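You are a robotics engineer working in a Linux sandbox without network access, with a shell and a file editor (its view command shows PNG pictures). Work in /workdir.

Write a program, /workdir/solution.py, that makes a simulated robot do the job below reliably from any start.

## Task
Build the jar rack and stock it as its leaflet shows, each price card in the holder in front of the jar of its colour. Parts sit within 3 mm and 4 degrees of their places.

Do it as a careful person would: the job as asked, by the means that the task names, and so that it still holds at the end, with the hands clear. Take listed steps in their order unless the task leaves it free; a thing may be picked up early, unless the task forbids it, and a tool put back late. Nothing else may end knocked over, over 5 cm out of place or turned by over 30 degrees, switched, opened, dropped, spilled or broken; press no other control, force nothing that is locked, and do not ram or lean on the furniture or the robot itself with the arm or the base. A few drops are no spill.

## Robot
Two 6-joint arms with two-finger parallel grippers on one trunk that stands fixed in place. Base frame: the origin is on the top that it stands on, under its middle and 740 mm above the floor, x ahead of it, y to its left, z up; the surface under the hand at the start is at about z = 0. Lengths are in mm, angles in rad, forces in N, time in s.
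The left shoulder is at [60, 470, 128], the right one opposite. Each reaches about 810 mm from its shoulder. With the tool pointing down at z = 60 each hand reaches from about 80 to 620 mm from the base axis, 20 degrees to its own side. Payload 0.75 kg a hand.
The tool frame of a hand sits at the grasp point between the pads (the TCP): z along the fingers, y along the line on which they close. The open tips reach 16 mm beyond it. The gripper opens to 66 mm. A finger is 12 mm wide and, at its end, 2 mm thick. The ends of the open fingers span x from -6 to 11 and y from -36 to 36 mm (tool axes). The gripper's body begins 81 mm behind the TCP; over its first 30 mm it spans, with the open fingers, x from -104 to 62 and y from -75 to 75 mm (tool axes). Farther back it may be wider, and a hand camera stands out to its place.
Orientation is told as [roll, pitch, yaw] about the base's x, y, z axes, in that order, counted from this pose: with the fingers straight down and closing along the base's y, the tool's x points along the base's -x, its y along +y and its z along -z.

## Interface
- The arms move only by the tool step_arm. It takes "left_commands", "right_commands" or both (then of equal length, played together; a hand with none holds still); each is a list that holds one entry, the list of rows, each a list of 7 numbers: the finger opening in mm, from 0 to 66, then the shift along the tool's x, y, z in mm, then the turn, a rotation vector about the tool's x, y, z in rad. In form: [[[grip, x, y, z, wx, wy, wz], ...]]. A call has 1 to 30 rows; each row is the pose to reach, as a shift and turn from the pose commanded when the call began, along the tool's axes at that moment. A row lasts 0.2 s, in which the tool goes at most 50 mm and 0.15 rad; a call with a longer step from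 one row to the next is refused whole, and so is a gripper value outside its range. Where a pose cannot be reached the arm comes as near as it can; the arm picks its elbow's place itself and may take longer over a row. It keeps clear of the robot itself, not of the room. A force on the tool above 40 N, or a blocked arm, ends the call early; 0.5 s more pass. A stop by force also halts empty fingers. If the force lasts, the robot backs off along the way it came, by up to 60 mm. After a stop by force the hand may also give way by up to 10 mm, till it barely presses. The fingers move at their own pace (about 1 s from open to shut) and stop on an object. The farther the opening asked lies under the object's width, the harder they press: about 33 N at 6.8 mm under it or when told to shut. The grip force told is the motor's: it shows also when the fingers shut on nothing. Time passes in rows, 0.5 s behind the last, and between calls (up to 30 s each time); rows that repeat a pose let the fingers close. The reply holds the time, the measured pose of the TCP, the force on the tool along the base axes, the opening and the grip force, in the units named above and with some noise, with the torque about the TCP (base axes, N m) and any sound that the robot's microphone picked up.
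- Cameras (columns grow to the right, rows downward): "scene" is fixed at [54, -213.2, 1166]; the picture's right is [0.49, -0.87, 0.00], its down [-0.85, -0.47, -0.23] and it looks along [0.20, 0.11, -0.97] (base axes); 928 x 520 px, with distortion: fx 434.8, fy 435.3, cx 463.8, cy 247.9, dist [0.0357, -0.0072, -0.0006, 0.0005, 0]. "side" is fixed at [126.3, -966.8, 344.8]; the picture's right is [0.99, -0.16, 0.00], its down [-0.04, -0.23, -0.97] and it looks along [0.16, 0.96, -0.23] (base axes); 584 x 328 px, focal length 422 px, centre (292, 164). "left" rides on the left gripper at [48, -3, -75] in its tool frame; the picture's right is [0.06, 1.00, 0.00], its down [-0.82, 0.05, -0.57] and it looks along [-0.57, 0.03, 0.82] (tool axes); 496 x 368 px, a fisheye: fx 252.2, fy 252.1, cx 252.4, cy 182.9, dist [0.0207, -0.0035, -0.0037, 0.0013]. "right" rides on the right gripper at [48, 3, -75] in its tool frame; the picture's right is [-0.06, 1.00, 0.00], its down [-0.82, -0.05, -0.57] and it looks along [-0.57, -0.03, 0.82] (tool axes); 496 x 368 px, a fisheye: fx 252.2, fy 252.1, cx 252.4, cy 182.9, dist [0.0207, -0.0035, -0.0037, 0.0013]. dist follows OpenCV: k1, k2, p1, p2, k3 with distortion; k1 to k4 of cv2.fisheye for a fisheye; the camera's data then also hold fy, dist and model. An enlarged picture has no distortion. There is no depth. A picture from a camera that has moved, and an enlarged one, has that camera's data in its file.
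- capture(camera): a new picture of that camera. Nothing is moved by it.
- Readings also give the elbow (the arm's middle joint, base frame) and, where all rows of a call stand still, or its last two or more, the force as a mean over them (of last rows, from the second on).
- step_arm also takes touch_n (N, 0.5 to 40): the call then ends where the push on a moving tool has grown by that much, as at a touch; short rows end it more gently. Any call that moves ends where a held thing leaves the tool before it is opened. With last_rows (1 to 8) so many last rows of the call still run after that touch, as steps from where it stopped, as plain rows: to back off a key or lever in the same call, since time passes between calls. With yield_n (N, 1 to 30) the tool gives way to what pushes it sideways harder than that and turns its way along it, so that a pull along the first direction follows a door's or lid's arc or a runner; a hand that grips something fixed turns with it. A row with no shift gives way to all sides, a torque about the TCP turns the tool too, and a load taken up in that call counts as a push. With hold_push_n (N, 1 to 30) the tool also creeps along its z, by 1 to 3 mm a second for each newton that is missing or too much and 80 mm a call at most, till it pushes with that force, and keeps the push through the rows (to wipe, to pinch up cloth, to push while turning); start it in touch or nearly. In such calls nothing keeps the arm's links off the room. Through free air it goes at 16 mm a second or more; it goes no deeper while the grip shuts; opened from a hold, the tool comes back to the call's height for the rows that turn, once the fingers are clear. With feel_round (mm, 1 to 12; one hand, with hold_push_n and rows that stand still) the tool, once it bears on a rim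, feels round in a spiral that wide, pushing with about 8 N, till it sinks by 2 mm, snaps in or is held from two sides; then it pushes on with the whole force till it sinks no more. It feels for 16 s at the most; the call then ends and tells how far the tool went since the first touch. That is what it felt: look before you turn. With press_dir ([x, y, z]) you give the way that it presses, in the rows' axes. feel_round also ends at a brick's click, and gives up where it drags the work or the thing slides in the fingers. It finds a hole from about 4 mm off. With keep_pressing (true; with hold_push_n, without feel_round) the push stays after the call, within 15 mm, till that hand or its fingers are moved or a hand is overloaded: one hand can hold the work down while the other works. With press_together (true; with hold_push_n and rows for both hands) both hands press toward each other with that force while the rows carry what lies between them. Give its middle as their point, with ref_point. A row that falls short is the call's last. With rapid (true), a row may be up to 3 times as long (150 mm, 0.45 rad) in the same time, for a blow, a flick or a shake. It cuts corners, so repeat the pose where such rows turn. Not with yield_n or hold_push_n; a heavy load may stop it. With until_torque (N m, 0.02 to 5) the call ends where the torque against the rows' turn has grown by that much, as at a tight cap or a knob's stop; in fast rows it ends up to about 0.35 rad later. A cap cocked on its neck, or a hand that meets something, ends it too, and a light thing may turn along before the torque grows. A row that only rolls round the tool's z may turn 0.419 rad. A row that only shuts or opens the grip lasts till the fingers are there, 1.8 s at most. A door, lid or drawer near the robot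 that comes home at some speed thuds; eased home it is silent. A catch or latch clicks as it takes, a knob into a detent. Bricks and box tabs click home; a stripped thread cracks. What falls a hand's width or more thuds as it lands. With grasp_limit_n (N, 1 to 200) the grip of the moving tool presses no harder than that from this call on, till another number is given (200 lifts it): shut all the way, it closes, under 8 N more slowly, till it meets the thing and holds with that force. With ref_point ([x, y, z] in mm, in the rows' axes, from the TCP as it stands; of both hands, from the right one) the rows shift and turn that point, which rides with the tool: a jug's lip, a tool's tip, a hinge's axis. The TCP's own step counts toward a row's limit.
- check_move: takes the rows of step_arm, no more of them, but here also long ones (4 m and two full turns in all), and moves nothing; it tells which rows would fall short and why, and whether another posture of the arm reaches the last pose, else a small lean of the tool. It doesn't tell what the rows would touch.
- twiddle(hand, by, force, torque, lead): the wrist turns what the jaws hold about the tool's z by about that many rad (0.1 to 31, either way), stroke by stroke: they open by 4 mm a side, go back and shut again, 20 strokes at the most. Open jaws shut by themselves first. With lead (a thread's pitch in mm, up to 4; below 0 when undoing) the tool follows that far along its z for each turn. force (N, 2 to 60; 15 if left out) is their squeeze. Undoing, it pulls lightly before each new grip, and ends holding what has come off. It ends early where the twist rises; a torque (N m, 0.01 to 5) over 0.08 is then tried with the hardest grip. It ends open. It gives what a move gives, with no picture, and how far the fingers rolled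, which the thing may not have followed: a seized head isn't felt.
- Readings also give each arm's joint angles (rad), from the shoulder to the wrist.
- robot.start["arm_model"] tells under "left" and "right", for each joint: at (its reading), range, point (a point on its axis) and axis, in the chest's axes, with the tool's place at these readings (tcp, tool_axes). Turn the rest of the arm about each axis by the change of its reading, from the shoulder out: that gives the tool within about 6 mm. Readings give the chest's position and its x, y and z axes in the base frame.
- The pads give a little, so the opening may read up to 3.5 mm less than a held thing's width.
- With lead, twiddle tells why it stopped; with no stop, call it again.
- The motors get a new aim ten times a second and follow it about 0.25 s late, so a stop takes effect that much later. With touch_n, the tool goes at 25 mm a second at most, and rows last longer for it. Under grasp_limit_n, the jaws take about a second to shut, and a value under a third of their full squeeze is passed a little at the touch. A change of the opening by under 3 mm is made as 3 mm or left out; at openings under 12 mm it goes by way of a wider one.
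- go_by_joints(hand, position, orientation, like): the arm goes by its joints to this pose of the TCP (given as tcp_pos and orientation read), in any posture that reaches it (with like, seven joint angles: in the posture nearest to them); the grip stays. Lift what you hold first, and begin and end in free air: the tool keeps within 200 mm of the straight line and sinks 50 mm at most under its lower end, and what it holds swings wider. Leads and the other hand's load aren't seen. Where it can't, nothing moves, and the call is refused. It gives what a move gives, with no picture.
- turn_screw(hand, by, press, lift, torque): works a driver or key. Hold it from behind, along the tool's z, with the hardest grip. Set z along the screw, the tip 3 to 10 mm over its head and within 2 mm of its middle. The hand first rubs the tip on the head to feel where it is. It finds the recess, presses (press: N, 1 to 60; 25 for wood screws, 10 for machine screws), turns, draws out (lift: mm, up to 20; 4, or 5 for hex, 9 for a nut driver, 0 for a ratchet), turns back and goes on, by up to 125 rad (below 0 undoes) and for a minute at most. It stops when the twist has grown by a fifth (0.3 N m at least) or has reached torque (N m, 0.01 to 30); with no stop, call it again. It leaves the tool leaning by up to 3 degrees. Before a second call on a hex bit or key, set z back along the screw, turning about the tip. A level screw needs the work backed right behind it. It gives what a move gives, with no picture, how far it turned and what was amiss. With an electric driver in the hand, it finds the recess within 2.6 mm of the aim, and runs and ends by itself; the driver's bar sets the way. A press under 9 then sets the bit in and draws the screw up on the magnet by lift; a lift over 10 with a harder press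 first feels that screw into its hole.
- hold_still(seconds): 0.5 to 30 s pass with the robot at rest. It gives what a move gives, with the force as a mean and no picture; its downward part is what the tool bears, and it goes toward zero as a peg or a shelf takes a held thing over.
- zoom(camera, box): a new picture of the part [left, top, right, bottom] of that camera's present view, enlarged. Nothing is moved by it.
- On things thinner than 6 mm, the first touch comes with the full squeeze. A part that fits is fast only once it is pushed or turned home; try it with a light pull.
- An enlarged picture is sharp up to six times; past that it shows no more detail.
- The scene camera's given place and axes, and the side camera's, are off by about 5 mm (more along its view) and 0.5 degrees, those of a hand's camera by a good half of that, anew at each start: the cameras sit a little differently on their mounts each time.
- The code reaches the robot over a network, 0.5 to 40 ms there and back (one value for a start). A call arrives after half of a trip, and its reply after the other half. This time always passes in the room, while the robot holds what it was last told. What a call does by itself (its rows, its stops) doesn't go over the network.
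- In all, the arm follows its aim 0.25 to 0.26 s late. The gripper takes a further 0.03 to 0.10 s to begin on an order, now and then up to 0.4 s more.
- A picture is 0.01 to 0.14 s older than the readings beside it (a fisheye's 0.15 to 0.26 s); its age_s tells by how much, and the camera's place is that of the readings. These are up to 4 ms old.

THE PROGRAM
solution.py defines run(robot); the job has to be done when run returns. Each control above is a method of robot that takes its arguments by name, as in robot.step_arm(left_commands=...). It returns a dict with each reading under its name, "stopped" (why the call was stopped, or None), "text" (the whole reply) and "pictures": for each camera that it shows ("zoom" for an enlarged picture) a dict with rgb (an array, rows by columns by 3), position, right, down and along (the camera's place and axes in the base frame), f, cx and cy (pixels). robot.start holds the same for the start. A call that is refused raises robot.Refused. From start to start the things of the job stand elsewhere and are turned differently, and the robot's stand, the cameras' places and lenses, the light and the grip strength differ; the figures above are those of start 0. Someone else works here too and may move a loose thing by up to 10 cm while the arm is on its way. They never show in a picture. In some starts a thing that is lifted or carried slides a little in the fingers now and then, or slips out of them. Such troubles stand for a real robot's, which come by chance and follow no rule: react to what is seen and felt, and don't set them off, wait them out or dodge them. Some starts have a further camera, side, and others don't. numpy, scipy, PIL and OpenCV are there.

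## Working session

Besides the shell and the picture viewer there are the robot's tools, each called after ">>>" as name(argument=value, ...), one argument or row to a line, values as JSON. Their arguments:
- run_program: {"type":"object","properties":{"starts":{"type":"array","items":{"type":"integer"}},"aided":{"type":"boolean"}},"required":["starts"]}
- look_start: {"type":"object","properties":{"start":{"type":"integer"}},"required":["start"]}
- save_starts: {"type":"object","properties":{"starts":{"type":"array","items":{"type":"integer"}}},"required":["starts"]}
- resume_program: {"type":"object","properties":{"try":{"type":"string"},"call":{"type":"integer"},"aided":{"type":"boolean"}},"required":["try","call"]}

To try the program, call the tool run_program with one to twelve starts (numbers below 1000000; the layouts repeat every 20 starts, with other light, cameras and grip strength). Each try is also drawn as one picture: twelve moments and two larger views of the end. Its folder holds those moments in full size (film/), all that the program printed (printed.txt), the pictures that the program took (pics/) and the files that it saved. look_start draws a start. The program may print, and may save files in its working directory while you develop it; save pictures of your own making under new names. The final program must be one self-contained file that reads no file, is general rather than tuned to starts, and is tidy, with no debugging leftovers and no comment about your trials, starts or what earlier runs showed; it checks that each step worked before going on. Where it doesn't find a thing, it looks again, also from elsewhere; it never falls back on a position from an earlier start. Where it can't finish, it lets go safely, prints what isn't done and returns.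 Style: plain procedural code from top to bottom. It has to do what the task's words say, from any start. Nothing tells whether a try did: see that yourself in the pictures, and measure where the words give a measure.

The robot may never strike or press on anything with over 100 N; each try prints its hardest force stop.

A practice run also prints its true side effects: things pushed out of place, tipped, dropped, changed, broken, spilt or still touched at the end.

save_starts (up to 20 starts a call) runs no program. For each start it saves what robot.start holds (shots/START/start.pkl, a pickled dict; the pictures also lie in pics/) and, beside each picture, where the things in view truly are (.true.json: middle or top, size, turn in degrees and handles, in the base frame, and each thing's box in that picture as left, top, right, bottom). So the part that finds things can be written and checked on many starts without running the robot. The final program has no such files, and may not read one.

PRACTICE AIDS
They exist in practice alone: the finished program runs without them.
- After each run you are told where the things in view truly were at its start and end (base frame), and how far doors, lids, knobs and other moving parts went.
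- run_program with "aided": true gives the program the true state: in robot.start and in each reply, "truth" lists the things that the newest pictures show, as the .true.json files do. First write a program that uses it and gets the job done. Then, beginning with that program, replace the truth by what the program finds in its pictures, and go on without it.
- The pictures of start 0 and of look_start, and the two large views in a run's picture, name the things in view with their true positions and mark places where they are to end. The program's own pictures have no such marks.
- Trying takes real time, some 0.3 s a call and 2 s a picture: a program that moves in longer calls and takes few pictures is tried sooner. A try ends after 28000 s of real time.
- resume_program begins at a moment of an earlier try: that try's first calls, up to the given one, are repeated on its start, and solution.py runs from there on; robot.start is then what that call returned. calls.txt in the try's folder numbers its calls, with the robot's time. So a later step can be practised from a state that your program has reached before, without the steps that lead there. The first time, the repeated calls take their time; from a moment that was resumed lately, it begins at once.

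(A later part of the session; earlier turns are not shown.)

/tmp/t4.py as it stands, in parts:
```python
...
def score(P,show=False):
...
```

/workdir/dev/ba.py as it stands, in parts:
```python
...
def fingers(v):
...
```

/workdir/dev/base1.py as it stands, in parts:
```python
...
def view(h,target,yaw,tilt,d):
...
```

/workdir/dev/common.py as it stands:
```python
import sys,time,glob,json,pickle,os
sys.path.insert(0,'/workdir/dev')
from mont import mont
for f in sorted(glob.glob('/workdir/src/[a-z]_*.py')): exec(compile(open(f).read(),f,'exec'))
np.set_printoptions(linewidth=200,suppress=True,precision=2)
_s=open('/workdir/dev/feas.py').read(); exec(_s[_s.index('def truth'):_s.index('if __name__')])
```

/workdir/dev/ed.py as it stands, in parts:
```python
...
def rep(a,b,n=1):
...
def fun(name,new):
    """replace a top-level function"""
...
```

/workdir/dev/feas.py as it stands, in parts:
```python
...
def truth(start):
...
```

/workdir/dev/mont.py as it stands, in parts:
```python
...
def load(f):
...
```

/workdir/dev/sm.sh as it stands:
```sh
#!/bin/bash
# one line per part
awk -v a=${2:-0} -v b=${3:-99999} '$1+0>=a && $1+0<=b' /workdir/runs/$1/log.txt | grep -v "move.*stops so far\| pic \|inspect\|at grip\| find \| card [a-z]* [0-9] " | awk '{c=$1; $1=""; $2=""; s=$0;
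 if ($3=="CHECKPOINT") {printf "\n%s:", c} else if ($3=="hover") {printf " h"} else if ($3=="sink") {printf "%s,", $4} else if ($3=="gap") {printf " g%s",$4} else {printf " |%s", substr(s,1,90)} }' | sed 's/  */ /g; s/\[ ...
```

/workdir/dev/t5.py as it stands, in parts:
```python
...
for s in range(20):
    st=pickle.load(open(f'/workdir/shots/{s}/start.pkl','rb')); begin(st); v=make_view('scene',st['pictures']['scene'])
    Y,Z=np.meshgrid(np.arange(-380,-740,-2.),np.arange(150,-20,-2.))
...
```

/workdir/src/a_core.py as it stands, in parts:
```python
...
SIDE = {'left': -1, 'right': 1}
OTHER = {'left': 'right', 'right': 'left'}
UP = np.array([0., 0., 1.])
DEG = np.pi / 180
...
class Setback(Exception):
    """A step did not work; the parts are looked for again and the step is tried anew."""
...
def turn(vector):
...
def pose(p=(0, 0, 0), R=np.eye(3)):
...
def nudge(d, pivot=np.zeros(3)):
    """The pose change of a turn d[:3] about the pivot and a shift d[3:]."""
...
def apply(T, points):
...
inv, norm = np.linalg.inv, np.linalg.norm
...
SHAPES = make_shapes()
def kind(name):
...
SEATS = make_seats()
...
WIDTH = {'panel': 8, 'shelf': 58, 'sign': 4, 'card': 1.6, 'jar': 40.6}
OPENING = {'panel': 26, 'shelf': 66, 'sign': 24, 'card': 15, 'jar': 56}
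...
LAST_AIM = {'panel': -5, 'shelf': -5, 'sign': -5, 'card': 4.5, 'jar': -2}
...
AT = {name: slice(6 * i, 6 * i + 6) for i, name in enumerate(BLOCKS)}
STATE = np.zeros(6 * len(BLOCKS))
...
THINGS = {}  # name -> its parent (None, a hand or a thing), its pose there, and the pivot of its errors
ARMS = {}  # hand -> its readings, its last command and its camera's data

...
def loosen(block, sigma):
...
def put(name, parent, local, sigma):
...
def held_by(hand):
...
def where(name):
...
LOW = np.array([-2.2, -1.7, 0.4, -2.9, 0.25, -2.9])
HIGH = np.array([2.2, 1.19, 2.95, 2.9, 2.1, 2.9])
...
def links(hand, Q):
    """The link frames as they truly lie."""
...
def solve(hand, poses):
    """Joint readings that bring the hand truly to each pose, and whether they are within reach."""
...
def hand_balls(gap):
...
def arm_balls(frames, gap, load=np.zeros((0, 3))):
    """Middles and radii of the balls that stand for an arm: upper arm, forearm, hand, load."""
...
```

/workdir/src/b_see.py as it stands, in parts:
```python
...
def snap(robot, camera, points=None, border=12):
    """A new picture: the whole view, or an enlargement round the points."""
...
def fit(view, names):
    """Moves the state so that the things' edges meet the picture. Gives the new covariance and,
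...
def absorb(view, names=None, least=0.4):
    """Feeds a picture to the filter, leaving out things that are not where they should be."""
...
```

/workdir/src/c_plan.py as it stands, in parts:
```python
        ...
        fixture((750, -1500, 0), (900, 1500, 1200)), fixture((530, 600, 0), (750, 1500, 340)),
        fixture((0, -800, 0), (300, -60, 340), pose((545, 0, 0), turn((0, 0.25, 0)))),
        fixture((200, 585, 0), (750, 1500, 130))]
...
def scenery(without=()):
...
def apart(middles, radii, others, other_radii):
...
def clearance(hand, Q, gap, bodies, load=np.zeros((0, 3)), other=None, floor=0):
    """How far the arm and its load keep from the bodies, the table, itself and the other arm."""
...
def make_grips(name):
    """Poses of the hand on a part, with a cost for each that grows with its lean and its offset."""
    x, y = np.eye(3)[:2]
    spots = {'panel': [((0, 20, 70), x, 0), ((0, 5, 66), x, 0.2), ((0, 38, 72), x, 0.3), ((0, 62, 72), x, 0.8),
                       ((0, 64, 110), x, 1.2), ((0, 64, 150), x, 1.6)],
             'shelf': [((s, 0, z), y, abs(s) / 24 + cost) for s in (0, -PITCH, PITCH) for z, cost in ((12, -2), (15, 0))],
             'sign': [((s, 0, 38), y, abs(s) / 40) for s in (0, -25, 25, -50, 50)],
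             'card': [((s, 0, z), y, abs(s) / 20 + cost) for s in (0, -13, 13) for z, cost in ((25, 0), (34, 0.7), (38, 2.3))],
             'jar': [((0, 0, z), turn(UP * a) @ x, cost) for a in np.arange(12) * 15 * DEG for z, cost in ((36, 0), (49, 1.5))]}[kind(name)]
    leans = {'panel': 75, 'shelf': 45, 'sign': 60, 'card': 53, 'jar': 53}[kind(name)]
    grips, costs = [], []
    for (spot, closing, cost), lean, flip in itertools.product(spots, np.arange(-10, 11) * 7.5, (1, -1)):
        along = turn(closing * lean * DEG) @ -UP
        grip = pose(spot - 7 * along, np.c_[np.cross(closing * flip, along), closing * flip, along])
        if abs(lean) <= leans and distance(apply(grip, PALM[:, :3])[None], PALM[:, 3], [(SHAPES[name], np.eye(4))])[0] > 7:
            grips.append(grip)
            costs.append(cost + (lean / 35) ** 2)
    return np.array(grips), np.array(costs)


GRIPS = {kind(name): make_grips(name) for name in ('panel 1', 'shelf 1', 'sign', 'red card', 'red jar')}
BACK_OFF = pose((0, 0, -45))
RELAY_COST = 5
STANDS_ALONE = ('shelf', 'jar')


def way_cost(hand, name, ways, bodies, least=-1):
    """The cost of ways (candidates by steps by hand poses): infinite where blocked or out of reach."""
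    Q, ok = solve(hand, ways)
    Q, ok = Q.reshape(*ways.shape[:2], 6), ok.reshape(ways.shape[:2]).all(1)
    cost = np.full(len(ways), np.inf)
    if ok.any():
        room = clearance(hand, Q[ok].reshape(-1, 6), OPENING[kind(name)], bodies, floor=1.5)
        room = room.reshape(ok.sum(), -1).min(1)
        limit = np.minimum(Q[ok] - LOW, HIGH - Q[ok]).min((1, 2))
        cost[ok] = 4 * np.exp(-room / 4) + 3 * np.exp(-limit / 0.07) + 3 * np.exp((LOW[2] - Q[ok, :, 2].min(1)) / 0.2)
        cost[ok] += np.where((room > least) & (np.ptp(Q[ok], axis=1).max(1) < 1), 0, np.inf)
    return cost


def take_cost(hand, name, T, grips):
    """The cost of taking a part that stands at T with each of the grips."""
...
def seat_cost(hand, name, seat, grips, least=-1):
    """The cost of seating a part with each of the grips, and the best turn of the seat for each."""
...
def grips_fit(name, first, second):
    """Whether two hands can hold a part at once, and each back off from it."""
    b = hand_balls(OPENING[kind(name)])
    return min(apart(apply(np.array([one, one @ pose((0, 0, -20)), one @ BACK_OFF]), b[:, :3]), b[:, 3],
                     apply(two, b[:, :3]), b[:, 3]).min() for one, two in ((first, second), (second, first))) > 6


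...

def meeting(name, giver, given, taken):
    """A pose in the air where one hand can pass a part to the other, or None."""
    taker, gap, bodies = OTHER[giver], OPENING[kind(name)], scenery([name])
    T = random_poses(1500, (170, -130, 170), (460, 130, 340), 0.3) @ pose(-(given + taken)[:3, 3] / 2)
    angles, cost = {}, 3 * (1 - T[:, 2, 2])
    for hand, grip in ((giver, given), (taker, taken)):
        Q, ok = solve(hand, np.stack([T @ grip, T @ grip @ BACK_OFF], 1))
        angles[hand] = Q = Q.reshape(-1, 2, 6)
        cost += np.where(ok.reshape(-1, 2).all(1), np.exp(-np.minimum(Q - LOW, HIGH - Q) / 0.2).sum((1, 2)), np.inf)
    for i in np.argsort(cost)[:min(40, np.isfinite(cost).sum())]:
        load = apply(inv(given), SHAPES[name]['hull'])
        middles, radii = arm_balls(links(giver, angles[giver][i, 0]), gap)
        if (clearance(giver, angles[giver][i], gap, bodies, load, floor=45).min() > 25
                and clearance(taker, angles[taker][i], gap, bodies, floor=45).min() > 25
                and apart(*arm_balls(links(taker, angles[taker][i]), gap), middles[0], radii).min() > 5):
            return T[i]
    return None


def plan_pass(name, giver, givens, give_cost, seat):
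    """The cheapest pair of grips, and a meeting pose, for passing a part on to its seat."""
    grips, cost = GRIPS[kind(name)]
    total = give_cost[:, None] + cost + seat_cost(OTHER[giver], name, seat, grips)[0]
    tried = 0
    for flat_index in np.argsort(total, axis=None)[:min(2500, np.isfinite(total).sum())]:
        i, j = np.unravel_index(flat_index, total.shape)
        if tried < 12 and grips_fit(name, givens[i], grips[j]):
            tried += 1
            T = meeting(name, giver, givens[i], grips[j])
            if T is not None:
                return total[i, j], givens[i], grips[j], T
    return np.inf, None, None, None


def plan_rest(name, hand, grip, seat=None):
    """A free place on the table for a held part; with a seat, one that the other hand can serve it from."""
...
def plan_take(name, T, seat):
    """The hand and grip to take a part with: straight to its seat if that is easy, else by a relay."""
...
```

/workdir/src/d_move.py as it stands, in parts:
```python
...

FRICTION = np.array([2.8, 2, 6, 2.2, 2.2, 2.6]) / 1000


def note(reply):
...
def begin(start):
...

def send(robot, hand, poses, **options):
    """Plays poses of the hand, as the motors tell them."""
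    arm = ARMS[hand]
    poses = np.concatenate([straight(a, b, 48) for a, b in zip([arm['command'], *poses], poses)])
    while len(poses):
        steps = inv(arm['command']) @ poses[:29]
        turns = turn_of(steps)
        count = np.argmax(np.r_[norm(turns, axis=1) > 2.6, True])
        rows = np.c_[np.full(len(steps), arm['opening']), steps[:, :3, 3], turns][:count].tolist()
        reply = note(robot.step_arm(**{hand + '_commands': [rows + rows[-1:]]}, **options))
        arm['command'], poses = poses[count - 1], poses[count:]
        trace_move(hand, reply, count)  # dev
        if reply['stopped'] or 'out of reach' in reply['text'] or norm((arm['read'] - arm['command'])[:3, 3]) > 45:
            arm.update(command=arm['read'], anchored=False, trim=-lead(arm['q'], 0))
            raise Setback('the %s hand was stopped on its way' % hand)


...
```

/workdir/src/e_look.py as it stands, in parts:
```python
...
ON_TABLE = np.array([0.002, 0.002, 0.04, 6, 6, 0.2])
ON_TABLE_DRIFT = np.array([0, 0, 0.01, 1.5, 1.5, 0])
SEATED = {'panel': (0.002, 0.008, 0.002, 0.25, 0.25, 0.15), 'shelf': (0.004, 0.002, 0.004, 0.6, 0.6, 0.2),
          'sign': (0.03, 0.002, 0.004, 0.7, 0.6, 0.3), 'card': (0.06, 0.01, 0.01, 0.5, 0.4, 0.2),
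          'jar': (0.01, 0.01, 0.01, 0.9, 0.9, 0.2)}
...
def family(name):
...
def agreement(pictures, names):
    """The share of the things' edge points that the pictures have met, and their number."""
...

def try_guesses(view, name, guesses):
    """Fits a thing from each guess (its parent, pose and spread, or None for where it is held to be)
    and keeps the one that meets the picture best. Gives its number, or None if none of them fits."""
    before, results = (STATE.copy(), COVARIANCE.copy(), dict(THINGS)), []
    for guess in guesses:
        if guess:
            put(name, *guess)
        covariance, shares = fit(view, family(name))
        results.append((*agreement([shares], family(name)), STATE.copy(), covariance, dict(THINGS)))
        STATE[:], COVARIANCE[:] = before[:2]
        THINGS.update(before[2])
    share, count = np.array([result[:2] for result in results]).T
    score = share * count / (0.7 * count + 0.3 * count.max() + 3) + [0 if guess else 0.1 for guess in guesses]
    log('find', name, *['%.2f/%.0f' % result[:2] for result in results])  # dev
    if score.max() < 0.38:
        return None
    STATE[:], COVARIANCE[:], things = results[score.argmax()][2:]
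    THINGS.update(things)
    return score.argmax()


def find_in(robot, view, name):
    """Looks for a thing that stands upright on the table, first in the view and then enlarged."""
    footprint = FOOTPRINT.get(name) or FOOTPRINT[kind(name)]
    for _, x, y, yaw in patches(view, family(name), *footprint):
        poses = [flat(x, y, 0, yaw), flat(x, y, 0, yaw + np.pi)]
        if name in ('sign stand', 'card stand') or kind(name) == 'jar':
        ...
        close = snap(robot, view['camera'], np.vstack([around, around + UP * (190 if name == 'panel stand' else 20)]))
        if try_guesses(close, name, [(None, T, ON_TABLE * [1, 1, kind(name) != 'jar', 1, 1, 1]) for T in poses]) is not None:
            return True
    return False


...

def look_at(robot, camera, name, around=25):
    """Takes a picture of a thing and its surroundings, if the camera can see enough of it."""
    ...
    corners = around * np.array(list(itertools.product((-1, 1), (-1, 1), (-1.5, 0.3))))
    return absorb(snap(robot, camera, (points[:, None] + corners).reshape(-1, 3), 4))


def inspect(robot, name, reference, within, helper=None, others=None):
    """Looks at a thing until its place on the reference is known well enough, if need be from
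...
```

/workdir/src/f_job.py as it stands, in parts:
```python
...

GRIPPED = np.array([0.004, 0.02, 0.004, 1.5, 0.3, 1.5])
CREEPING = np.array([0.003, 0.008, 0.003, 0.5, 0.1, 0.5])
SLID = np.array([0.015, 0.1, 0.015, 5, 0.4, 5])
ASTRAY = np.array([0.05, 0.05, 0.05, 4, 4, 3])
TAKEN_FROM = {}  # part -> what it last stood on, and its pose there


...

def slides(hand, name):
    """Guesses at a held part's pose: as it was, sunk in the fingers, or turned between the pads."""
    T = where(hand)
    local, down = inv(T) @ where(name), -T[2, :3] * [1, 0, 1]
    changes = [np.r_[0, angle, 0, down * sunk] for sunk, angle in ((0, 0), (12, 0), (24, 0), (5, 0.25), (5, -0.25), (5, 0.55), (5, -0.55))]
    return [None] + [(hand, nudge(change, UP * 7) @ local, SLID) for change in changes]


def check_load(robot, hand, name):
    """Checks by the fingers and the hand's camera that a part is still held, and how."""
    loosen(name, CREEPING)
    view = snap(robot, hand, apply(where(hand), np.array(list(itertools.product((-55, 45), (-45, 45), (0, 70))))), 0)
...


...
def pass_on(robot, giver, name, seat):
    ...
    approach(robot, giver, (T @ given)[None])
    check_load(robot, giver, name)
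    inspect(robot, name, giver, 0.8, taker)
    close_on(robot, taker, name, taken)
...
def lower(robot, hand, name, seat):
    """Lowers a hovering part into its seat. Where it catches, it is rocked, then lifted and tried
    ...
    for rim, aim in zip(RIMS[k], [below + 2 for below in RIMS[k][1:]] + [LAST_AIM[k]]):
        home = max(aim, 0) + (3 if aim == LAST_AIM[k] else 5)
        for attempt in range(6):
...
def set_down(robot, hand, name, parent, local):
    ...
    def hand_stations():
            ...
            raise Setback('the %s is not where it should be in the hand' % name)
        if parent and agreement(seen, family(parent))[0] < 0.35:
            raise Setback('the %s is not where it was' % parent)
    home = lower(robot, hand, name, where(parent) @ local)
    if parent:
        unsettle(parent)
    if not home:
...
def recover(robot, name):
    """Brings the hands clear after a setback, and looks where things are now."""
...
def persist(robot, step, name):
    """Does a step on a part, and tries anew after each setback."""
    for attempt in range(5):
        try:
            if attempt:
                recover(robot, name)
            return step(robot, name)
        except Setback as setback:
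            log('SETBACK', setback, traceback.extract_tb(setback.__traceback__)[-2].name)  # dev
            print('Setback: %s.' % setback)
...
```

```bash
cd /workdir; cat > /tmp/e1.py <<'EOF'
from ed import *
# --- slides
rep('''def slides(hand, name):
    """Guesses at a held part's pose: as it was, sunk in the fingers, or turned between the pads."""
    T = where(hand)
    local, down = inv(T) @ where(name), -T[2, :3] * [1, 0, 1]
    changes = [np.r_[0, angle, 0, down * sunk] for sunk, angle in ((0, 0), (12, 0), (24, 0), (5, 0.25), (5, -0.25), (5, 0.55), (5, -0.55))]
    return [None] + [(hand, nudge(change, UP * 7) @ local, SLID) for change in changes]


''','')
fun('check_load','''
def check_load(robot, hand, name, drift=CREEPING):
    """Checks by the fingers that a part is still held, and allows for it to have crept in them."""
    if ARMS[hand]['gap'] < WIDTH[kind(name)] - 4:
        drop(hand)
    loosen(name, drift)
''')
rep('''CREEPING = np.array([0.003, 0.008, 0.003, 0.5, 0.1, 0.5])
SLID = np.array([0.015, 0.1, 0.015, 5, 0.4, 5])
ASTRAY = np.array([0.05, 0.05, 0.05, 4, 4, 3])
TAKEN_FROM = {}  # part -> what it last stood on, and its pose there
''','''CREEPING = np.array([0.003, 0.008, 0.003, 0.5, 0.1, 0.5])
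SLIDING = np.array([0.005, 0.06, 0.005, 2.5, 0.3, 2.5])
''')
rep("GRIPPED = np.array([0.004, 0.02, 0.004, 1.5, 0.3, 1.5])","GRIPPED = np.array([0.004, 0.02, 0.004, 1.5, 0.6, 1.5])")
rep('''FRICTION = np.array([2.8, 2, 6, 2.2, 2.2, 2.6]) / 1000
''','''FRICTION = np.array([2.8, 2, 6, 2.2, 2.2, 2.6]) / 1000
ASTRAY = np.array([0.05, 0.05, 0.05, 4, 4, 3])
''')
rep('''def send(robot, hand, poses, **options):''','''def drop(hand):
    """Notes that a hand has lost its part, which is to be looked for right under it."""
    name = held_by(hand)
    put(name, None, where(name), ASTRAY)
    LOST.add(name)
    raise Setback('the %s has slipped out of the fingers' % name)


def send(robot, hand, poses, **options):''')
rep('''            raise Setback('the %s hand was stopped on its way' % hand)''','''            if 'left the tool' in reply['text'] and held_by(hand):
                drop(hand)
            raise Setback('the %s hand was stopped on its way' % hand)''')
rep('''ARMS = {}  # hand''','''LOST = set()  # things that are not where the filter holds them to be
TAKEN_FROM = {}  # part -> what it last stood on, and its pose there
ARMS = {}  # hand''')
rep('''def try_guesses(view, name, guesses):
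    """Fits a thing from each guess (its parent, pose and spread, or None for where it is held to be)
    and keeps the one that meets the picture best. Gives its number, or None if none of them fits."""''','''def try_guesses(view, name, guesses, least=0.38):
    """Fits a thing from each guess (its parent, pose and spread) and keeps the one that meets the
    picture best. Returns whether any of them fits."""''')
rep('''        if guess:
            put(name, *guess)
''','''        put(name, *guess)
''')
rep(''' + [0 if guess else 0.1 for guess in guesses]''','')
rep('''    if score.max() < 0.38:
        return None
''','''    if score.max() < least:
        return False
''')
rep('''    THINGS.update(things)
    return score.argmax()''','''    THINGS.update(things)
    LOST.discard(name)
    return True''')
rep('''for T in poses]) is not None:''','''for T in poses]):''')
rep('''def look_at(robot, camera, name, around=25):''','''def follow(view, name):
    """Where a held part does not meet a picture, tries whether it has sunk or turned in the fingers."""
    hand, before = THINGS[name]['parent'], STATE.copy()
    T, sight = where(hand), (where(hand) - view['T'])[:3, 3]
    if WIDTH[kind(name)] < 10 and abs(sight @ T[:3, 1]) < 0.3 * norm(sight):
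        return
    share, count = fit(view, [name])[1][name]
    STATE[:] = before
    if share > 0.62 or count < 10:
        return
    changes = [(3, 0), (12, 0), (22, 0)] + [(5, angle) for angle in (-0.45, -0.2, 0.2, 0.45) if kind(name) != 'jar']
    poses = [nudge(np.r_[0, angle, 0, -sunk * T[2, :3] * [1, 0, 1]], UP * 7) @ inv(T) @ where(name) for sunk, angle in changes]
    if try_guesses(view, name, [(hand, local, SLID) for local in poses], max(share + 0.15, 0.5)):
        print('The %s has slid in the fingers.' % name)
        log('SLID', view['camera'], share, THINGS[name]['local'][:3, 3], STATE[AT[name]][:3] / DEG, STATE[AT[name]][3:])  # dev
        loosen(name, SLID / 3)


def look_at(robot, camera, name, around=25):''')
rep('''    return absorb(snap(robot, camera, (points[:, None] + corners).reshape(-1, 3), 4))''','''    view = snap(robot, camera, (points[:, None] + corners).reshape(-1, 3), 4)
    if THINGS[name]['parent'] in SIDE:
        follow(view, name)
    return absorb(view)''')
rep('''ON_TABLE_DRIFT = np.array([0, 0, 0.01, 1.5, 1.5, 0])
''','''ON_TABLE_DRIFT = np.array([0, 0, 0.01, 1.5, 1.5, 0])
SLID = np.array([0.015, 0.1, 0.015, 5, 0.6, 5])
''')
rep('''    check_load(robot, giver, name)
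    inspect(robot, name, giver, 0.8, taker)''','''    check_load(robot, giver, name, SLIDING)
    inspect(robot, name, giver, 0.8, taker)''')
rep('''        check_load(robot, hand, name)
        if parent:
            unsettle''','''        check_load(robot, hand, name, (SLIDING, CREEPING)[station])
        if parent:
            unsettle''')
rep('''        if parent and agreement(seen, family(parent))[0] < 0.35:
            raise Setback('the %s is not where it was' % parent)
''','''        if parent and agreement(seen, family(parent))[0] < 0.35:
            raise Setback('the %s is not where it was' % parent)
        if not np.isfinite(way_cost(hand, name, hand_stations()[None], scenery([name]), -4.5)[0]):
            raise Setback('the %s cannot be set down as it is held' % name)
''')
rep("check_load(robot, ","check_load(",0)
rep("home = max(aim, 0) + (3 if aim == LAST_AIM[k] else 5)","home = max(aim, 0) + (3 if aim == LAST_AIM[k] and k in ('card', 'jar') else 5)")
# --- shunning
rep('''STANDS_ALONE = ('shelf', 'jar')
''','''STANDS_ALONE = ('shelf', 'jar')
SHUNNED = {hand: [] for hand in SIDE}  # joint angles at which the present step has met with a setback
''')
rep('''        cost[ok] += np.where((room > least)''','''        cost[ok] += sum(8 * np.exp(-norm(Q[ok] - q, axis=2).min(1) / 0.3) for q in SHUNNED[hand])
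        cost[ok] += np.where((room > least)''')
rep('''    for attempt in range(5):
        try:
            if attempt:
                recover(robot, name)
            return step(robot, name)
        except Setback as setback:
''','''    SHUNNED.update({hand: [] for hand in SIDE})
    for attempt in range(6):
        try:
            if attempt:
                recover(robot, name)
            return step(robot, name)
        except Setback as setback:
            for hand in SIDE:
                SHUNNED[hand].append(ARMS[hand]['q'])
''')
# --- meeting
rep('''        load = apply(inv(given), SHAPES[name]['hull'])
        middles, radii = arm_balls(links(giver, angles[giver][i, 0]), gap)
        if (clearance(giver, angles[giver][i], gap, bodies, load, floor=45).min() > 25
                and clearance(taker, angles[taker][i], gap, bodies, floor=45).min() > 25
                and apart(*arm_balls(links(taker, angles[taker][i]), gap), middles[0], radii).min() > 5):
            return T[i]''','''        load = apply(inv(given), SHAPES[name]['hull'])
        if (clearance(giver, angles[giver][i], gap, bodies, load, floor=45).min() > 25
                and clearance(taker, angles[taker][i], gap, bodies, floor=45).min() > 25
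                and arms_fit({hand: angles[hand][i] for hand in SIDE}, gap)):
            return T[i]''')
rep('''def meeting(name, giver, given, taken):''','''def arms_fit(angles, gap):
    """Whether each arm's way keeps clear of the other arm at its start, truly and as the motors tell."""
    for hand, (frames, least) in itertools.product(SIDE, ((links, 0), (chain, 10))):
        (way, radii), (other, _) = (arm_balls(frames(arm, angles[arm]), gap) for arm in (hand, OTHER[hand]))
        k = radii > least
        if apart(way[:, k], radii[k], other[0, k], radii[k]).min() < 5 + 0.7 * least:
            return False
    return True


def meeting(name, giver, given, taken):''')
rep('''    angles, cost = {}, 3 * (1 - T[:, 2, 2])
    for hand, grip in ((giver, given), (taker, taken)):
        Q, ok = solve(hand, np.stack([T @ grip, T @ grip @ BACK_OFF], 1))
        angles[hand] = Q = Q.reshape(-1, 2, 6)
        cost += np.where(ok.reshape(-1, 2).all(1), np.exp(-np.minimum(Q - LOW, HIGH - Q) / 0.2).sum((1, 2)), np.inf)''','''    angles, cost = {}, 3 * (1 - T[:, 2, 2])
    for hand, grip in ((giver, given), (taker, taken)):
        Q, ok = solve(hand, T[:, None] @ grip @ RETREAT)
        angles[hand] = Q = Q.reshape(-1, 3, 6)
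        cost += np.where(ok.reshape(-1, 3).all(1), np.exp(-np.minimum(Q - LOW, HIGH - Q) / 0.2).sum((1, 2)), np.inf)''')
rep('''BACK_OFF = pose((0, 0, -45))
''','''BACK_OFF = pose((0, 0, -45))
RETREAT = np.array([np.eye(4), pose((0, 0, -20)), BACK_OFF])
''')
rep('''apply(np.array([one, one @ pose((0, 0, -20)), one @ BACK_OFF]), b[:, :3]), b[:, 3],
                     apply(two, b[:, :3]), b[:, 3]).min() for''','''apply(one @ RETREAT, b[:, :3]), b[:, 3], apply(two, b[:, :3]), b[:, 3]).min()
               for''')
# --- sign grips, leaflet
rep("for s in (0, -25, 25, -50, 50)]","for s in (0, -25, 25, -50, 50, -80, 80, -105, 105)]")
rep("pose((545, 0, 0), turn((0, 0.25, 0)))","pose((538, 0, 0), turn((0, 0.48, 0)))")
EOF
PYTHONPATH=dev python3 /tmp/e1.py
cat > dev/feas2.py <<'EOF'
from common import *
def log(*a): pass
for s in (map(int,sys.argv[1:]) if len(sys.argv)>1 else range(20)):
    t0=time.time()
    st=pickle.load(open(f'/workdir/shots/{s}/start.pkl','rb')); begin(st); STATE[:]=0
    tr=truth(s)
    for n,T in tr.items(): put(n,None,T,[1]*6)
    if 'fence' in globals(): fence()
    line=''
    for n,(sup,local) in SEATS.items():
        if n not in THINGS: put(n,sup,local,[1]*6); line+=' %s?'%n[:3]; continue
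        seat=where(sup)@local
        cost,hand,hold=plan_take(n,where(n),seat)
        tag=''
        if np.isfinite(cost):
            c,_=seat_cost(hand,n,seat,hold[None],-3.5)
            if not np.isfinite(c[0]):
                if kind(n) in STANDS_ALONE: tag='R' if plan_rest(n,hand,hold,seat) is not None else 'R!'
                else: tag='P'
        line+=' %s%s%.0f%s'%(kind(n)[:2],hand[0].upper() if hand else '-',cost,tag.lower())
        put(n,sup,local,[1]*6)
    print(s,line,'%.0fs'%(time.time()-t0),flush=True)
EOF
cd dev; (OMP_NUM_THREADS=1 timeout 550 python3 feas2.py 0 1 2 3 4 5 6 7 8 9 > /tmp/f1 2>&1 &) ; OMP_NUM_THREADS=1 timeout 550 python3 feas2.py 10 11 12 13 14 15 16 17 18 19 > /tmp/f2 2>&1; sleep 20; cat /tmp/f1 /tmp/f2
```

```text
0  paL0 paL1 shL2 shL1 siR10p caRinf caRinf caRinf caRinf caRinf caRinf jaR7r jaR7r blu? jaR7r jaR7r jaR7r 22s
1  paL1 paL1 shL2 shL8r siR1 caR3 caR3 caR3 caR1 caR1 caR1 jaR1 jaR1 blu? jaR1 jaR1 jaR1 13s
2  paL2 paL1 shL1 shL2 siR1 caR3 caR3 caR3 caR2 caR2 caR2 jaR1 jaR1 blu? jaR2 jaR2 jaR2 12s
3  paL2 paL1 shL8r shL8r siR0 caR3 caR3 caR3 caR1 caR1 caR1 jaR0 jaR1 blu? jaR0 jaR1 jaR1 15s
4  paL7p paL3 shL11r shL2 siL10p caR3 caR3 caR8 caR1 caR1 caR1 jaR0 jaR2 blu? jaR0 jaR1 jaR3 14s
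5  paL7p paL0 shL4 shL1 siR8 caR3 caR4 caR9 caR1 caR1 caR2 jaR0 jaR2 blu? jaR0 jaR3 jaR7r 16s
6  paL3 paL7p shL3 shL3 siR0 caR3 caR3 caR3 caR1 caR1 caR1 jaR0 jaR1 blu? jaR0 jaR1 jaR1 15s
7  paL8p paL1 shL1 shL1 siR4 caR3 caR3 caR4 caR1 caR1 caR1 jaR0 jaR1 blu? jaR0 jaR1 jaR3 13s
8  paL1 paL8 shL3 shL1 siR1 caR5 caR4 caR3 caR2 caR1 caR1 jaR4 jaR1 blu? jaR4 jaR2 jaR1 13s
9  paL7p paL1 shL1 shL2 siR0 caR3 caR3 caR3 caR1 caR1 caR1 jaR3 jaR1 blu? jaR0 jaR1 jaR2 14s
10  paL7p paL0 shL1 shL1 siR3 caR3 caR3 caR5 caR1 caR1 caR1 jaR0 jaR1 blu? jaR0 jaR1 jaR3 14s
11  paL8p paL8p shR1 shL8r siL8p caR3 caR3 caR3 caR1 caR1 caR1 jaR0 jaR1 blu? jaR0 jaR1 jaR1 15s
12  paR3 paL1 shR2 shR4 siR0 caR3 caR3 caR3 caR1 caR1 caR1 jaR0 jaR1 blu? jaR0 jaR1 jaR1 14s
13  paL0 paL8p shL1 shL2 siR3 caR11 caR5 caR3 caR1 caR1 caR1 jaR3 jaR1 blu? jaR1 jaR1 jaR1 13s
14  paL1 paL9p shL1 shL2 siR3 caR8 caR4 caR3 caR1 caR1 caR1 jaR2 jaR1 blu? jaR1 jaR1 jaR1 14s
15  paL10p paL9p shL8r shL8r siR4 caR3 caR3 caR3 caR1 caR1 caR1 jaR0 jaR1 blu? jaR0 jaR1 jaR1 15s
16  paL1 paL1 shL1 shL3 siR3 caR4 caR3 caR3 caR1 caR1 caR1 jaR1 jaR1 blu? jaR2 jaR2 jaR1 13s
17  paL1 paL1 shL1 shL4 siR3 caR5 caR3 caR3 caR2 caR1 caR1 jaR4 jaR1 blu? jaR3 jaR2 jaR1 11s
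18  paL7p paL0 shL9 shL1 siR3 caR3 caR3 caR4 caR1 caR1 caR1 jaR0 jaR1 blu? jaR0 jaR1 jaR2 12s
19  paL8p paL1 shR2 shR3 siR0 caR3 caR3 caR3 caR1 caR1 caR1 jaR0 jaR1 blu? jaR0 jaR1 jaR1 14s
```

```bash
cd /workdir/dev; cat > /tmp/t.py <<'EOF'
from common import *
for name in ('red card','sign','panel 1'):
    G,c=GRIPS[kind(name)]; b=hand_balls(OPENING[kind(name)]); k=b[:,3]>10
    rng=np.random.default_rng(0); out=[]
    for _ in range(2500):
        i,j=rng.integers(len(G),size=2)
        m=[min(apart(apply(one@RETREAT,bb[:,:3]),bb[:,3],apply(two,bb[:,:3]),bb[:,3]).min() for one,two in((G[i],G[j]),(G[j],G[i]))) for bb in (b,b[k])]
        out.append(m)
    out=np.array(out); ok=out[:,0]>6
    print(name,len(G),ok.mean(),np.percentile(out[ok,1],[0,25,50,75,100]) if ok.any() else None, out[:,0].max())
EOF
OMP_NUM_THREADS=1 PYTHONPATH=. python3 /tmp/t.py; cd ..; dev/sm.sh 023_start0 | cut -c1-300 | tail -12
```

```text
 | missing []
59: | plan panel 2 0.49 left [0. 17.3 76.5] g6.9 h9.1,0.4, | S 0.87 155.60 [0.3 0.2 0.1] [-0.1 0.4 -1.]
96: | plan panel 1 0.59 left [0. 17.3 76.5] g6.9 h13.1,12.9, | SETBACK the panel 1 does not go into its place deliver h12.8,12.6, | SETBACK the panel 1 does not go into its place deliver h12.6,12.2, | SETBACK the panel 1 does not go into its place deliver h13.0,12.7, | SETBACK the panel 1 does not gTraceback (most recent call last):
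  File "/tmp/t.py", line 1, in <module>
    from common import *
  File "/workdir/dev/common.py", line 3, in <module>
    from mont import mont
  File "/workdir/dev/mont.py", line 1, in <module>
    import sys,cv2,pickle,numpy as np,os
ModuleNotFoundError: No module named 'cv2'
```

```bash
cd /workdir/dev; cp /tmp/t.py t9.py; OMP_NUM_THREADS=1 python3 t9.py; cd ..; dev/sm.sh 024_start0 | cut -c1-400 | tail -12
```

```text
red card 270 0.0104 [10.56 16.   36.74 41.24 54.4 ] 12.714063701177981
sign 216 0.246 [  6.    33.41  61.83 113.36 247.75] 190.87564434701784
panel 1 130 0.3224 [  6.4   42.78  60.55  83.73 134.45] 86.53669052564328
 | missing []
60: | plan panel 2 0.49 left [0. 17.3 76.5] g6.9 h11.3,2.9,-0.7, | S 0.87 163.80 [0.3 0. 0.1] [-0.1 0.5 -1.1]
104: | plan panel 1 0.59 left [0. 17.3 76.5] g6.9 | SLID 5 6.90 [-59.5 0. 55.3] [-0.3 13.2 -0.1] [-5.7 -0.3 5.7] | SLID 2 6.90 [-55.6 0.1 84.2] [0.4 2.7 -0.1] [2.2 0.9 -8.] h10.2,1.1, | S 0.87 134.20 [0.4 0.1 -0.1] [0.1 0.2 -0.5]
139: | plan shelf 1 0.86 left [0. 0. 19.] g57.3 h9.0,0.8, | S 0.88 340.20 [0.4 0.1 -0.1] [-0.5 -0. 0.5]
175: | plan shelf 2 0.60 left [0. 0. 19.] g57.3 h9.3,2.4,0.8, | S 0.83 238.20 [0.4 0.1 -0.1] [-0.5 0.6 0.6]
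211: | plan sign inf left [-4.3 0. 43.6] | SETBACK the sign is out of reach deliver | plan sign inf left [-4.3 0. 43.6] | SETBACK the sign is out of reach deliver | plan sign inf left [-4.3 0. 43.6] | SETBACK the sign is out of reach deliver | plan sign inf left [-4.3 0. 43.6] | SETBACK the sign is out of reach deliver | plan sign inf left [-4.3 0. 43.6] | SETBACK the sign is out of reach deliver 
```

```bash
cd /workdir/dev; cat > t9.py <<'EOF'
from common import *
for name in ('red card','sign','panel 1'):
    G,c=GRIPS[kind(name)]
    rng=np.random.default_rng(0); out=[]
    for _ in range(6000 if 'card' in name else 1500):
        i,j=rng.integers(len(G),size=2)
        out.append([grips_fit(name,G[i],G[j])]+[norm(apply(G[i],p[None])-apply(G[j],p[None])) for p in (UP*7,UP*-90)])
    out=np.array(out); ok=out[:,0]>0
    print(name,ok.mean(),out[ok].min(0),[(a,b,round(ok[(out[:,1]>a)&(out[:,2]>b)].mean(),2)) for a,b in((15,70),(20,90),(20,110))])
EOF
OMP_NUM_THREADS=1 python3 t9.py
```

```text
red card 0.010333333333333333 [  1.    26.   123.33] [(15, 70, np.float64(0.06)), (20, 90, np.float64(0.17)), (20, 110, np.float64(0.25))]
sign 0.24933333333333332 [  1.    25.   122.54] [(15, 70, np.float64(0.4)), (20, 90, np.float64(0.46)), (20, 110, np.float64(0.56))]
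panel 1 0.32 [  1.    33.54 118.23] [(15, 70, np.float64(0.54)), (20, 90, np.float64(0.64)), (20, 110, np.float64(0.71))]
```

```bash
cd /workdir; cat > /tmp/e2.py <<'EOF'
from ed import *
rep('''    total = give_cost[:, None] + cost + seat_cost(OTHER[giver], name, seat, grips)[0]
''','''    total = give_cost[:, None] + cost + seat_cost(OTHER[giver], name, seat, grips)[0]
    for point, least in (((0, 0, 7, 1), 20), ((0, 0, -90, 1), 115)):
        total[cdist(givens @ point, grips @ point) < least] = np.inf
''')
EOF
PYTHONPATH=dev python3 /tmp/e2.py; cd dev; OMP_NUM_THREADS=1 python3 feas2.py 0; cd ..; ls runs/024_start13/pics | head -12; S=1 python3 dev/mont.py 1 runs/024_start13/pics/001_scene.png
```

```text
0  paL0 paL1 shL2 shL1 siR10p caR14p caR13p caRinf caR10p caR10p caR10p jaR7r jaR7r blu? jaR7r jaR7r jaR7r 23s
000_left.json
000_left.png
000_right.json
000_right.png
000_scene.json
000_scene.png
000_side.json
000_side.png
006_scene.json
006_scene.png
007_zoom.json
007_zoom.png[ WARN:0@0.010] global loadsave.cpp:275 findDecoder imread_('runs/024_start13/pics/001_scene.png'): can't open/read file: check file path/integrity
Traceback (most recent call last):
  File "/workdir/dev/mont.py", line 18, in <module>
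    mont([load(f) for f in fs],cols,names=[os.path.basename(f) for f in fs],scale=float(os.environ.get('S',1)),out=os.environ.get('O','/workdir/pics/a.png'))
    ~~~~^^^^^^^^^^^^^^^^^^^^^^^^^^^^^^^^^^^^^^^^^^^^^^^^^^^^^^^^^^^^^^^^^^^^^^^^^^^^^^^^^^^^^^^^^^^^^^^^^^^^^^^^^^^^^^^^^^^^^^^^^^^^^^^^^^^^^^^^^^^^^^^^^^^^^
  File "/workdir/dev/mont.py", line 6, in mont
    h=max(i.shape[0] for i in ims); w=max(i.shape[1] for i in ims)
  File "/workdir/dev/mont.py", line 6, in <genexpr>
    h=max(i.shape[0] for i in ims); w=max(i.shape[1] for i in ims)
          ^^^^^^^
AttributeError: 'NoneType' object has no attribute 'shape'
```

View /workdir/pics/a.png

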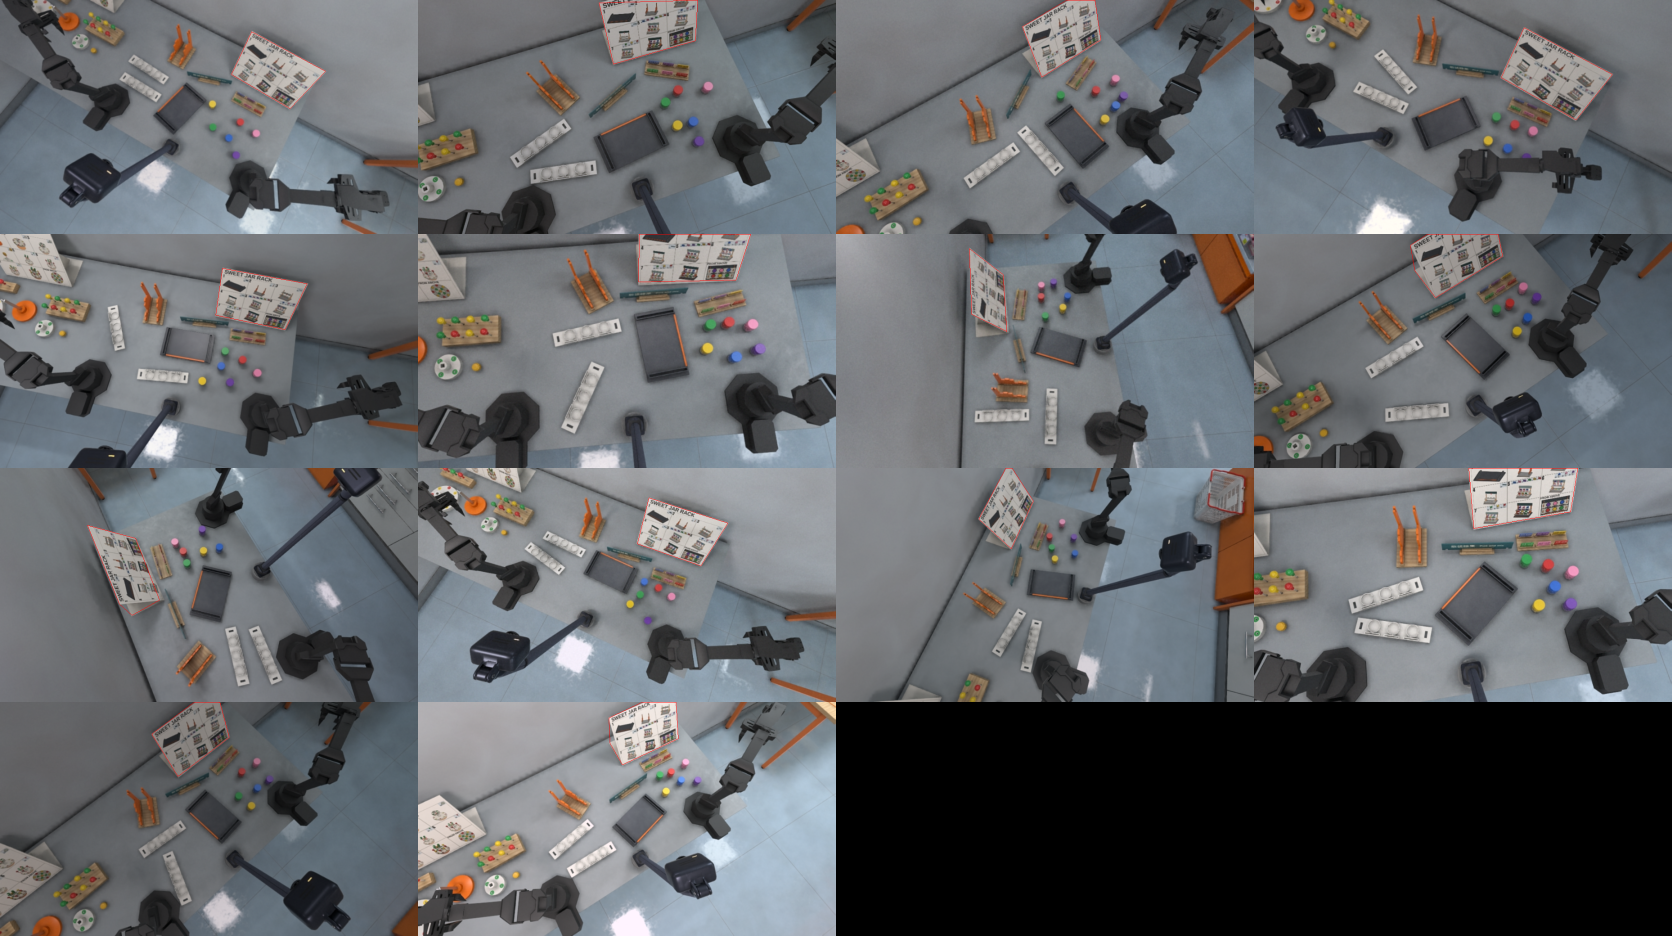

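```bash
cd /workdir/dev; cat > t9.py <<'EOF'
from common import *
s=0
st=pickle.load(open(f'/workdir/shots/{s}/start.pkl','rb')); begin(st); STATE[:]=0
tr=truth(s)
for n,T in tr.items(): put(n,None,T,[1]*6)
for n,(sup,local) in list(SEATS.items())[:5]: put(n,sup,local,[1]*6)
for n,(sup,local) in list(SEATS.items())[5:11]:
    G,c=GRIPS['card']; seat=where(sup)@local
    tk=c+take_cost('right',n,where(n),G); sc=c+seat_cost('left',n,seat,G)[0]
    def d(cost): 
        k=np.isfinite(cost); lean=np.degrees(np.arctan2(G[k,0,2],-G[k,2,2])); sp=apply(G[k],np.array([[0,0,7.]]))[:,0]
        return {(int(round(x)),int(round(z))):(int(lean[m].min()),int(lean[m].max())) for x in (-13,0,13) for z in(25,34,38) for m in [(abs(sp[:,0]-x)<1)&(abs(sp[:,2]-z)<1)] if m.any()}
    print(n,where(n)[:3,3],'\n take',d(tk),'\n seat',d(sc))
    print(plan_pass(n,'right',G,tk,seat)[0])
    put(n,sup,local,[1]*6)
EOF
OMP_NUM_THREADS=1 python3 t9.py
```

```text
purple card [ 478. -268.    8.] 
 take {(-13, 25): (-52, 52), (-13, 34): (-52, 52), (-13, 38): (-52, 52), (0, 25): (-52, 52), (0, 34): (-52, 52), (0, 38): (-52, 52), (13, 25): (-52, 52), (13, 34): (-52, 52), (13, 38): (-52, 52)} 
 seat {(-13, 34): (-7, 7), (-13, 38): (-14, 14), (0, 34): (-7, 7), (0, 38): (-14, 14), (13, 34): (-7, 7), (13, 38): (-14, 14)}
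8.8859079129479
pink card [ 435. -268.    8.] 
 take {(-13, 25): (-52, 52), (-13, 34): (-52, 52), (-13, 38): (-52, 52), (0, 25): (-52, 52), (0, 34): (-52, 52), (0, 38): (-52, 52), (13, 25): (-52, 52), (13, 34): (-52, 52), (13, 38): (-52, 52)} 
 seat {(-13, 34): (-7, 7), (-13, 38): (-14, 14), (0, 34): (-7, 7), (0, 38): (-14, 14), (13, 34): (-7, 7), (13, 38): (-14, 14)}
8.452115150150696
blue card [ 477.5 -200.     8. ] 
 take {(-13, 25): (-52, 29), (-13, 34): (-52, 29), (-13, 38): (-52, 29), (0, 25): (-45, 29), (0, 34): (-52, 29), (0, 38): (-52, 29), (13, 25): (-45, 37), (13, 34): (-52, 37), (13, 38): (-52, 37)} 
 seat {(-13, 34): (-7, 7), (-13, 38): (-14, 14), (0, 34): (-7, 7), (0, 38): (-14, 14), (13, 34): (-7, 7), (13, 38): (-14, 14)}
inf
red card [ 435. -336.    8.] 
 take {(-13, 25): (-52, 45), (-13, 34): (-52, 52), (-13, 38): (-52, 52), (0, 25): (-52, 45), (0, 34): (-52, 52), (0, 38): (-52, 52), (13, 25): (-52, 52), (13, 34): (-52, 52), (13, 38): (-52, 52)} 
 seat {(-13, 25): (-29, 29), (-13, 34): (-37, 29), (-13, 38): (-45, 29), (0, 25): (-29, 37), (0, 34): (-37, 37), (0, 38): (-45, 37), (13, 25): (-29, 37), (13, 34): (-37, 37), (13, 38): (-45, 37)}
4.566967566704198
yellow card [ 477. -336.    8.] 
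 take {(-13, 25): (-52, 52), (-13, 34): (-52, 52), (-13, 38): (-52, 52), (0, 25): (-52, 52), (0, 34): (-52, 52), (0, 38): (-52, 52), (13, 25): (-52, 52), (13, 34): (-52, 52), (13, 38): (-52, 52)} 
 seat {(-13, 25): (-29, 29), (-13, 34): (-37, 37), (-13, 38): (-45, 45), (0, 25): (-29, 29), (0, 34): (-37, 37), (0, 38): (-45, 45), (13, 25): (-29, 29), (13, 34): (-37, 37), (13, 38): (-45, 45)}
4.76368647591808
green card [ 436. -200.    8.] 
 take {(-13, 25): (-52, 37), (-13, 34): (-52, 37), (-13, 38): (-52, 37), (0, 25): (-52, 45), (0, 34): (-52, 45), (0, 38): (-52, 37), (13, 25): (-52, 45), (13, 34): (-52, 45), (13, 38): (-52, 45)} 
 seat {(-13, 25): (-52, 29), (-13, 34): (-52, 37), (-13, 38): (-52, 45), (0, 25): (-52, 29), (0, 34): (-52, 37), (0, 38): (-52, 45), (13, 25): (-52, 29), (13, 34): (-52, 37), (13, 38): (-52, 45)}
4.610077244184022
```

```bash
cd /workdir/dev; cat > t9.py <<'EOF'
from common import *
s=0
st=pickle.load(open(f'/workdir/shots/{s}/start.pkl','rb')); begin(st); STATE[:]=0
tr=truth(s)
for n,T in tr.items(): put(n,None,T,[1]*6)
for n,(sup,local) in list(SEATS.items())[:7]: put(n,sup,local,[1]*6)
n='blue card'; sup,local=SEATS[n]
G,c=GRIPS['card']; seat=where(sup)@local
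tk=c+take_cost('right',n,where(n),G); sc=c+seat_cost('left',n,seat,G)[0]
def d(g): return (np.round(apply(g,np.array([[0,0,7.]]))[0,[0,2]]).astype(int).tolist(), int(round(np.degrees(np.arctan2(g[0,2],-g[2,2])))), int(g[1,1]))
total=tk[:,None]+sc
for point, least in (((0, 0, 7, 1), 20), ((0, 0, -90, 1), 115)): total[cdist(G @ point, G @ point) < least] = np.inf
print(np.isfinite(total).sum())
print([ (d(G[j]),round(sc[j],1)) for j in np.flatnonzero(np.isfinite(sc))])
for f in np.argsort(total,axis=None)[:np.isfinite(total).sum()]:
    i,j=np.unravel_index(f,total.shape)
    if grips_fit(n,G[i],G[j]): print(d(G[i]),d(G[j]),round(total[i,j],1),meeting(n,'right',G[i],G[j]) is not None)
print(where(n)[:3,:3],seat)
EOF
OMP_NUM_THREADS=1 python3 t9.py
```

```text
14
[(([0, 34], 7, 1), np.float64(5.2)), (([0, 34], 7, -1), np.float64(5.6)), (([0, 34], 0, 1), np.float64(3.0)), (([0, 34], 0, -1), np.float64(3.0)), (([0, 34], -7, 1), np.float64(5.6)), (([0, 34], -7, -1), np.float64(5.1)), (([0, 38], 15, 1), np.float64(7.0)), (([0, 38], 7, 1), np.float64(4.0)), (([0, 38], 7, -1), np.float64(4.1)), (([0, 38], 0, 1), np.float64(3.1)), (([0, 38], 0, -1), np.float64(3.1)), (([0, 38], -7, 1), np.float64(4.1)), (([0, 38], -7, -1), np.float64(4.0)), (([0, 38], -15, -1), np.float64(7.0)), (([-13, 34], 7, 1), np.float64(5.8)), (([-13, 34], 7, -1), np.float64(6.3)), (([-13, 34], 0, 1), np.float64(3.6)), (([-13, 34], 0, -1), np.float64(3.6)), (([-13, 34], -7, 1), np.float64(6.2)), (([-13, 34], -7, -1), np.float64(5.8)), (([-13, 38], 15, 1), np.float64(7.6)), (([-13, 38], 7, 1), np.float64(4.6)), (([-13, 38], 7, -1), np.float64(4.8)), (([-13, 38], 0, 1), np.float64(3.8)), (([-13, 38], 0, -1), np.float64(3.8)), (([-13, 38], -7, 1), np.float64(4.8)), (([-13, 38], -7, -1), np.float64(4.6)), (([-13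, 38], -15, -1), np.float64(7.6)), (([13, 34], 7, 1), np.float64(5.8)), (([13, 34], 7, -1), np.float64(6.3)), (([13, 34], 0, 1), np.float64(3.6)), (([13, 34], 0, -1), np.float64(3.6)), (([13, 34], -7, 1), np.float64(6.2)), (([13, 34], -7, -1), np.float64(5.8)), (([13, 38], 15, 1), np.float64(7.6)), (([13, 38], 7, 1), np.float64(4.6)), (([13, 38], 7, -1), np.float64(4.8)), (([13, 38], 0, 1), np.float64(3.8)), (([13, 38], 0, -1), np.float64(3.8)), (([13, 38], -7, 1), np.float64(4.8)), (([13, 38], -7, -1), np.float64(4.6)), (([13, 38], -15, -1), np.float64(7.6))]
[[ 0.  1.  0.]
 [-1.  0.  0.]
 [ 0.  0.  1.]] [[ -0.97  -0.22   0.   157.79]
 [  0.22  -0.97   0.   103.29]
 [  0.     0.     1.   109.1 ]
 [  0.     0.     0.     1.  ]]
```

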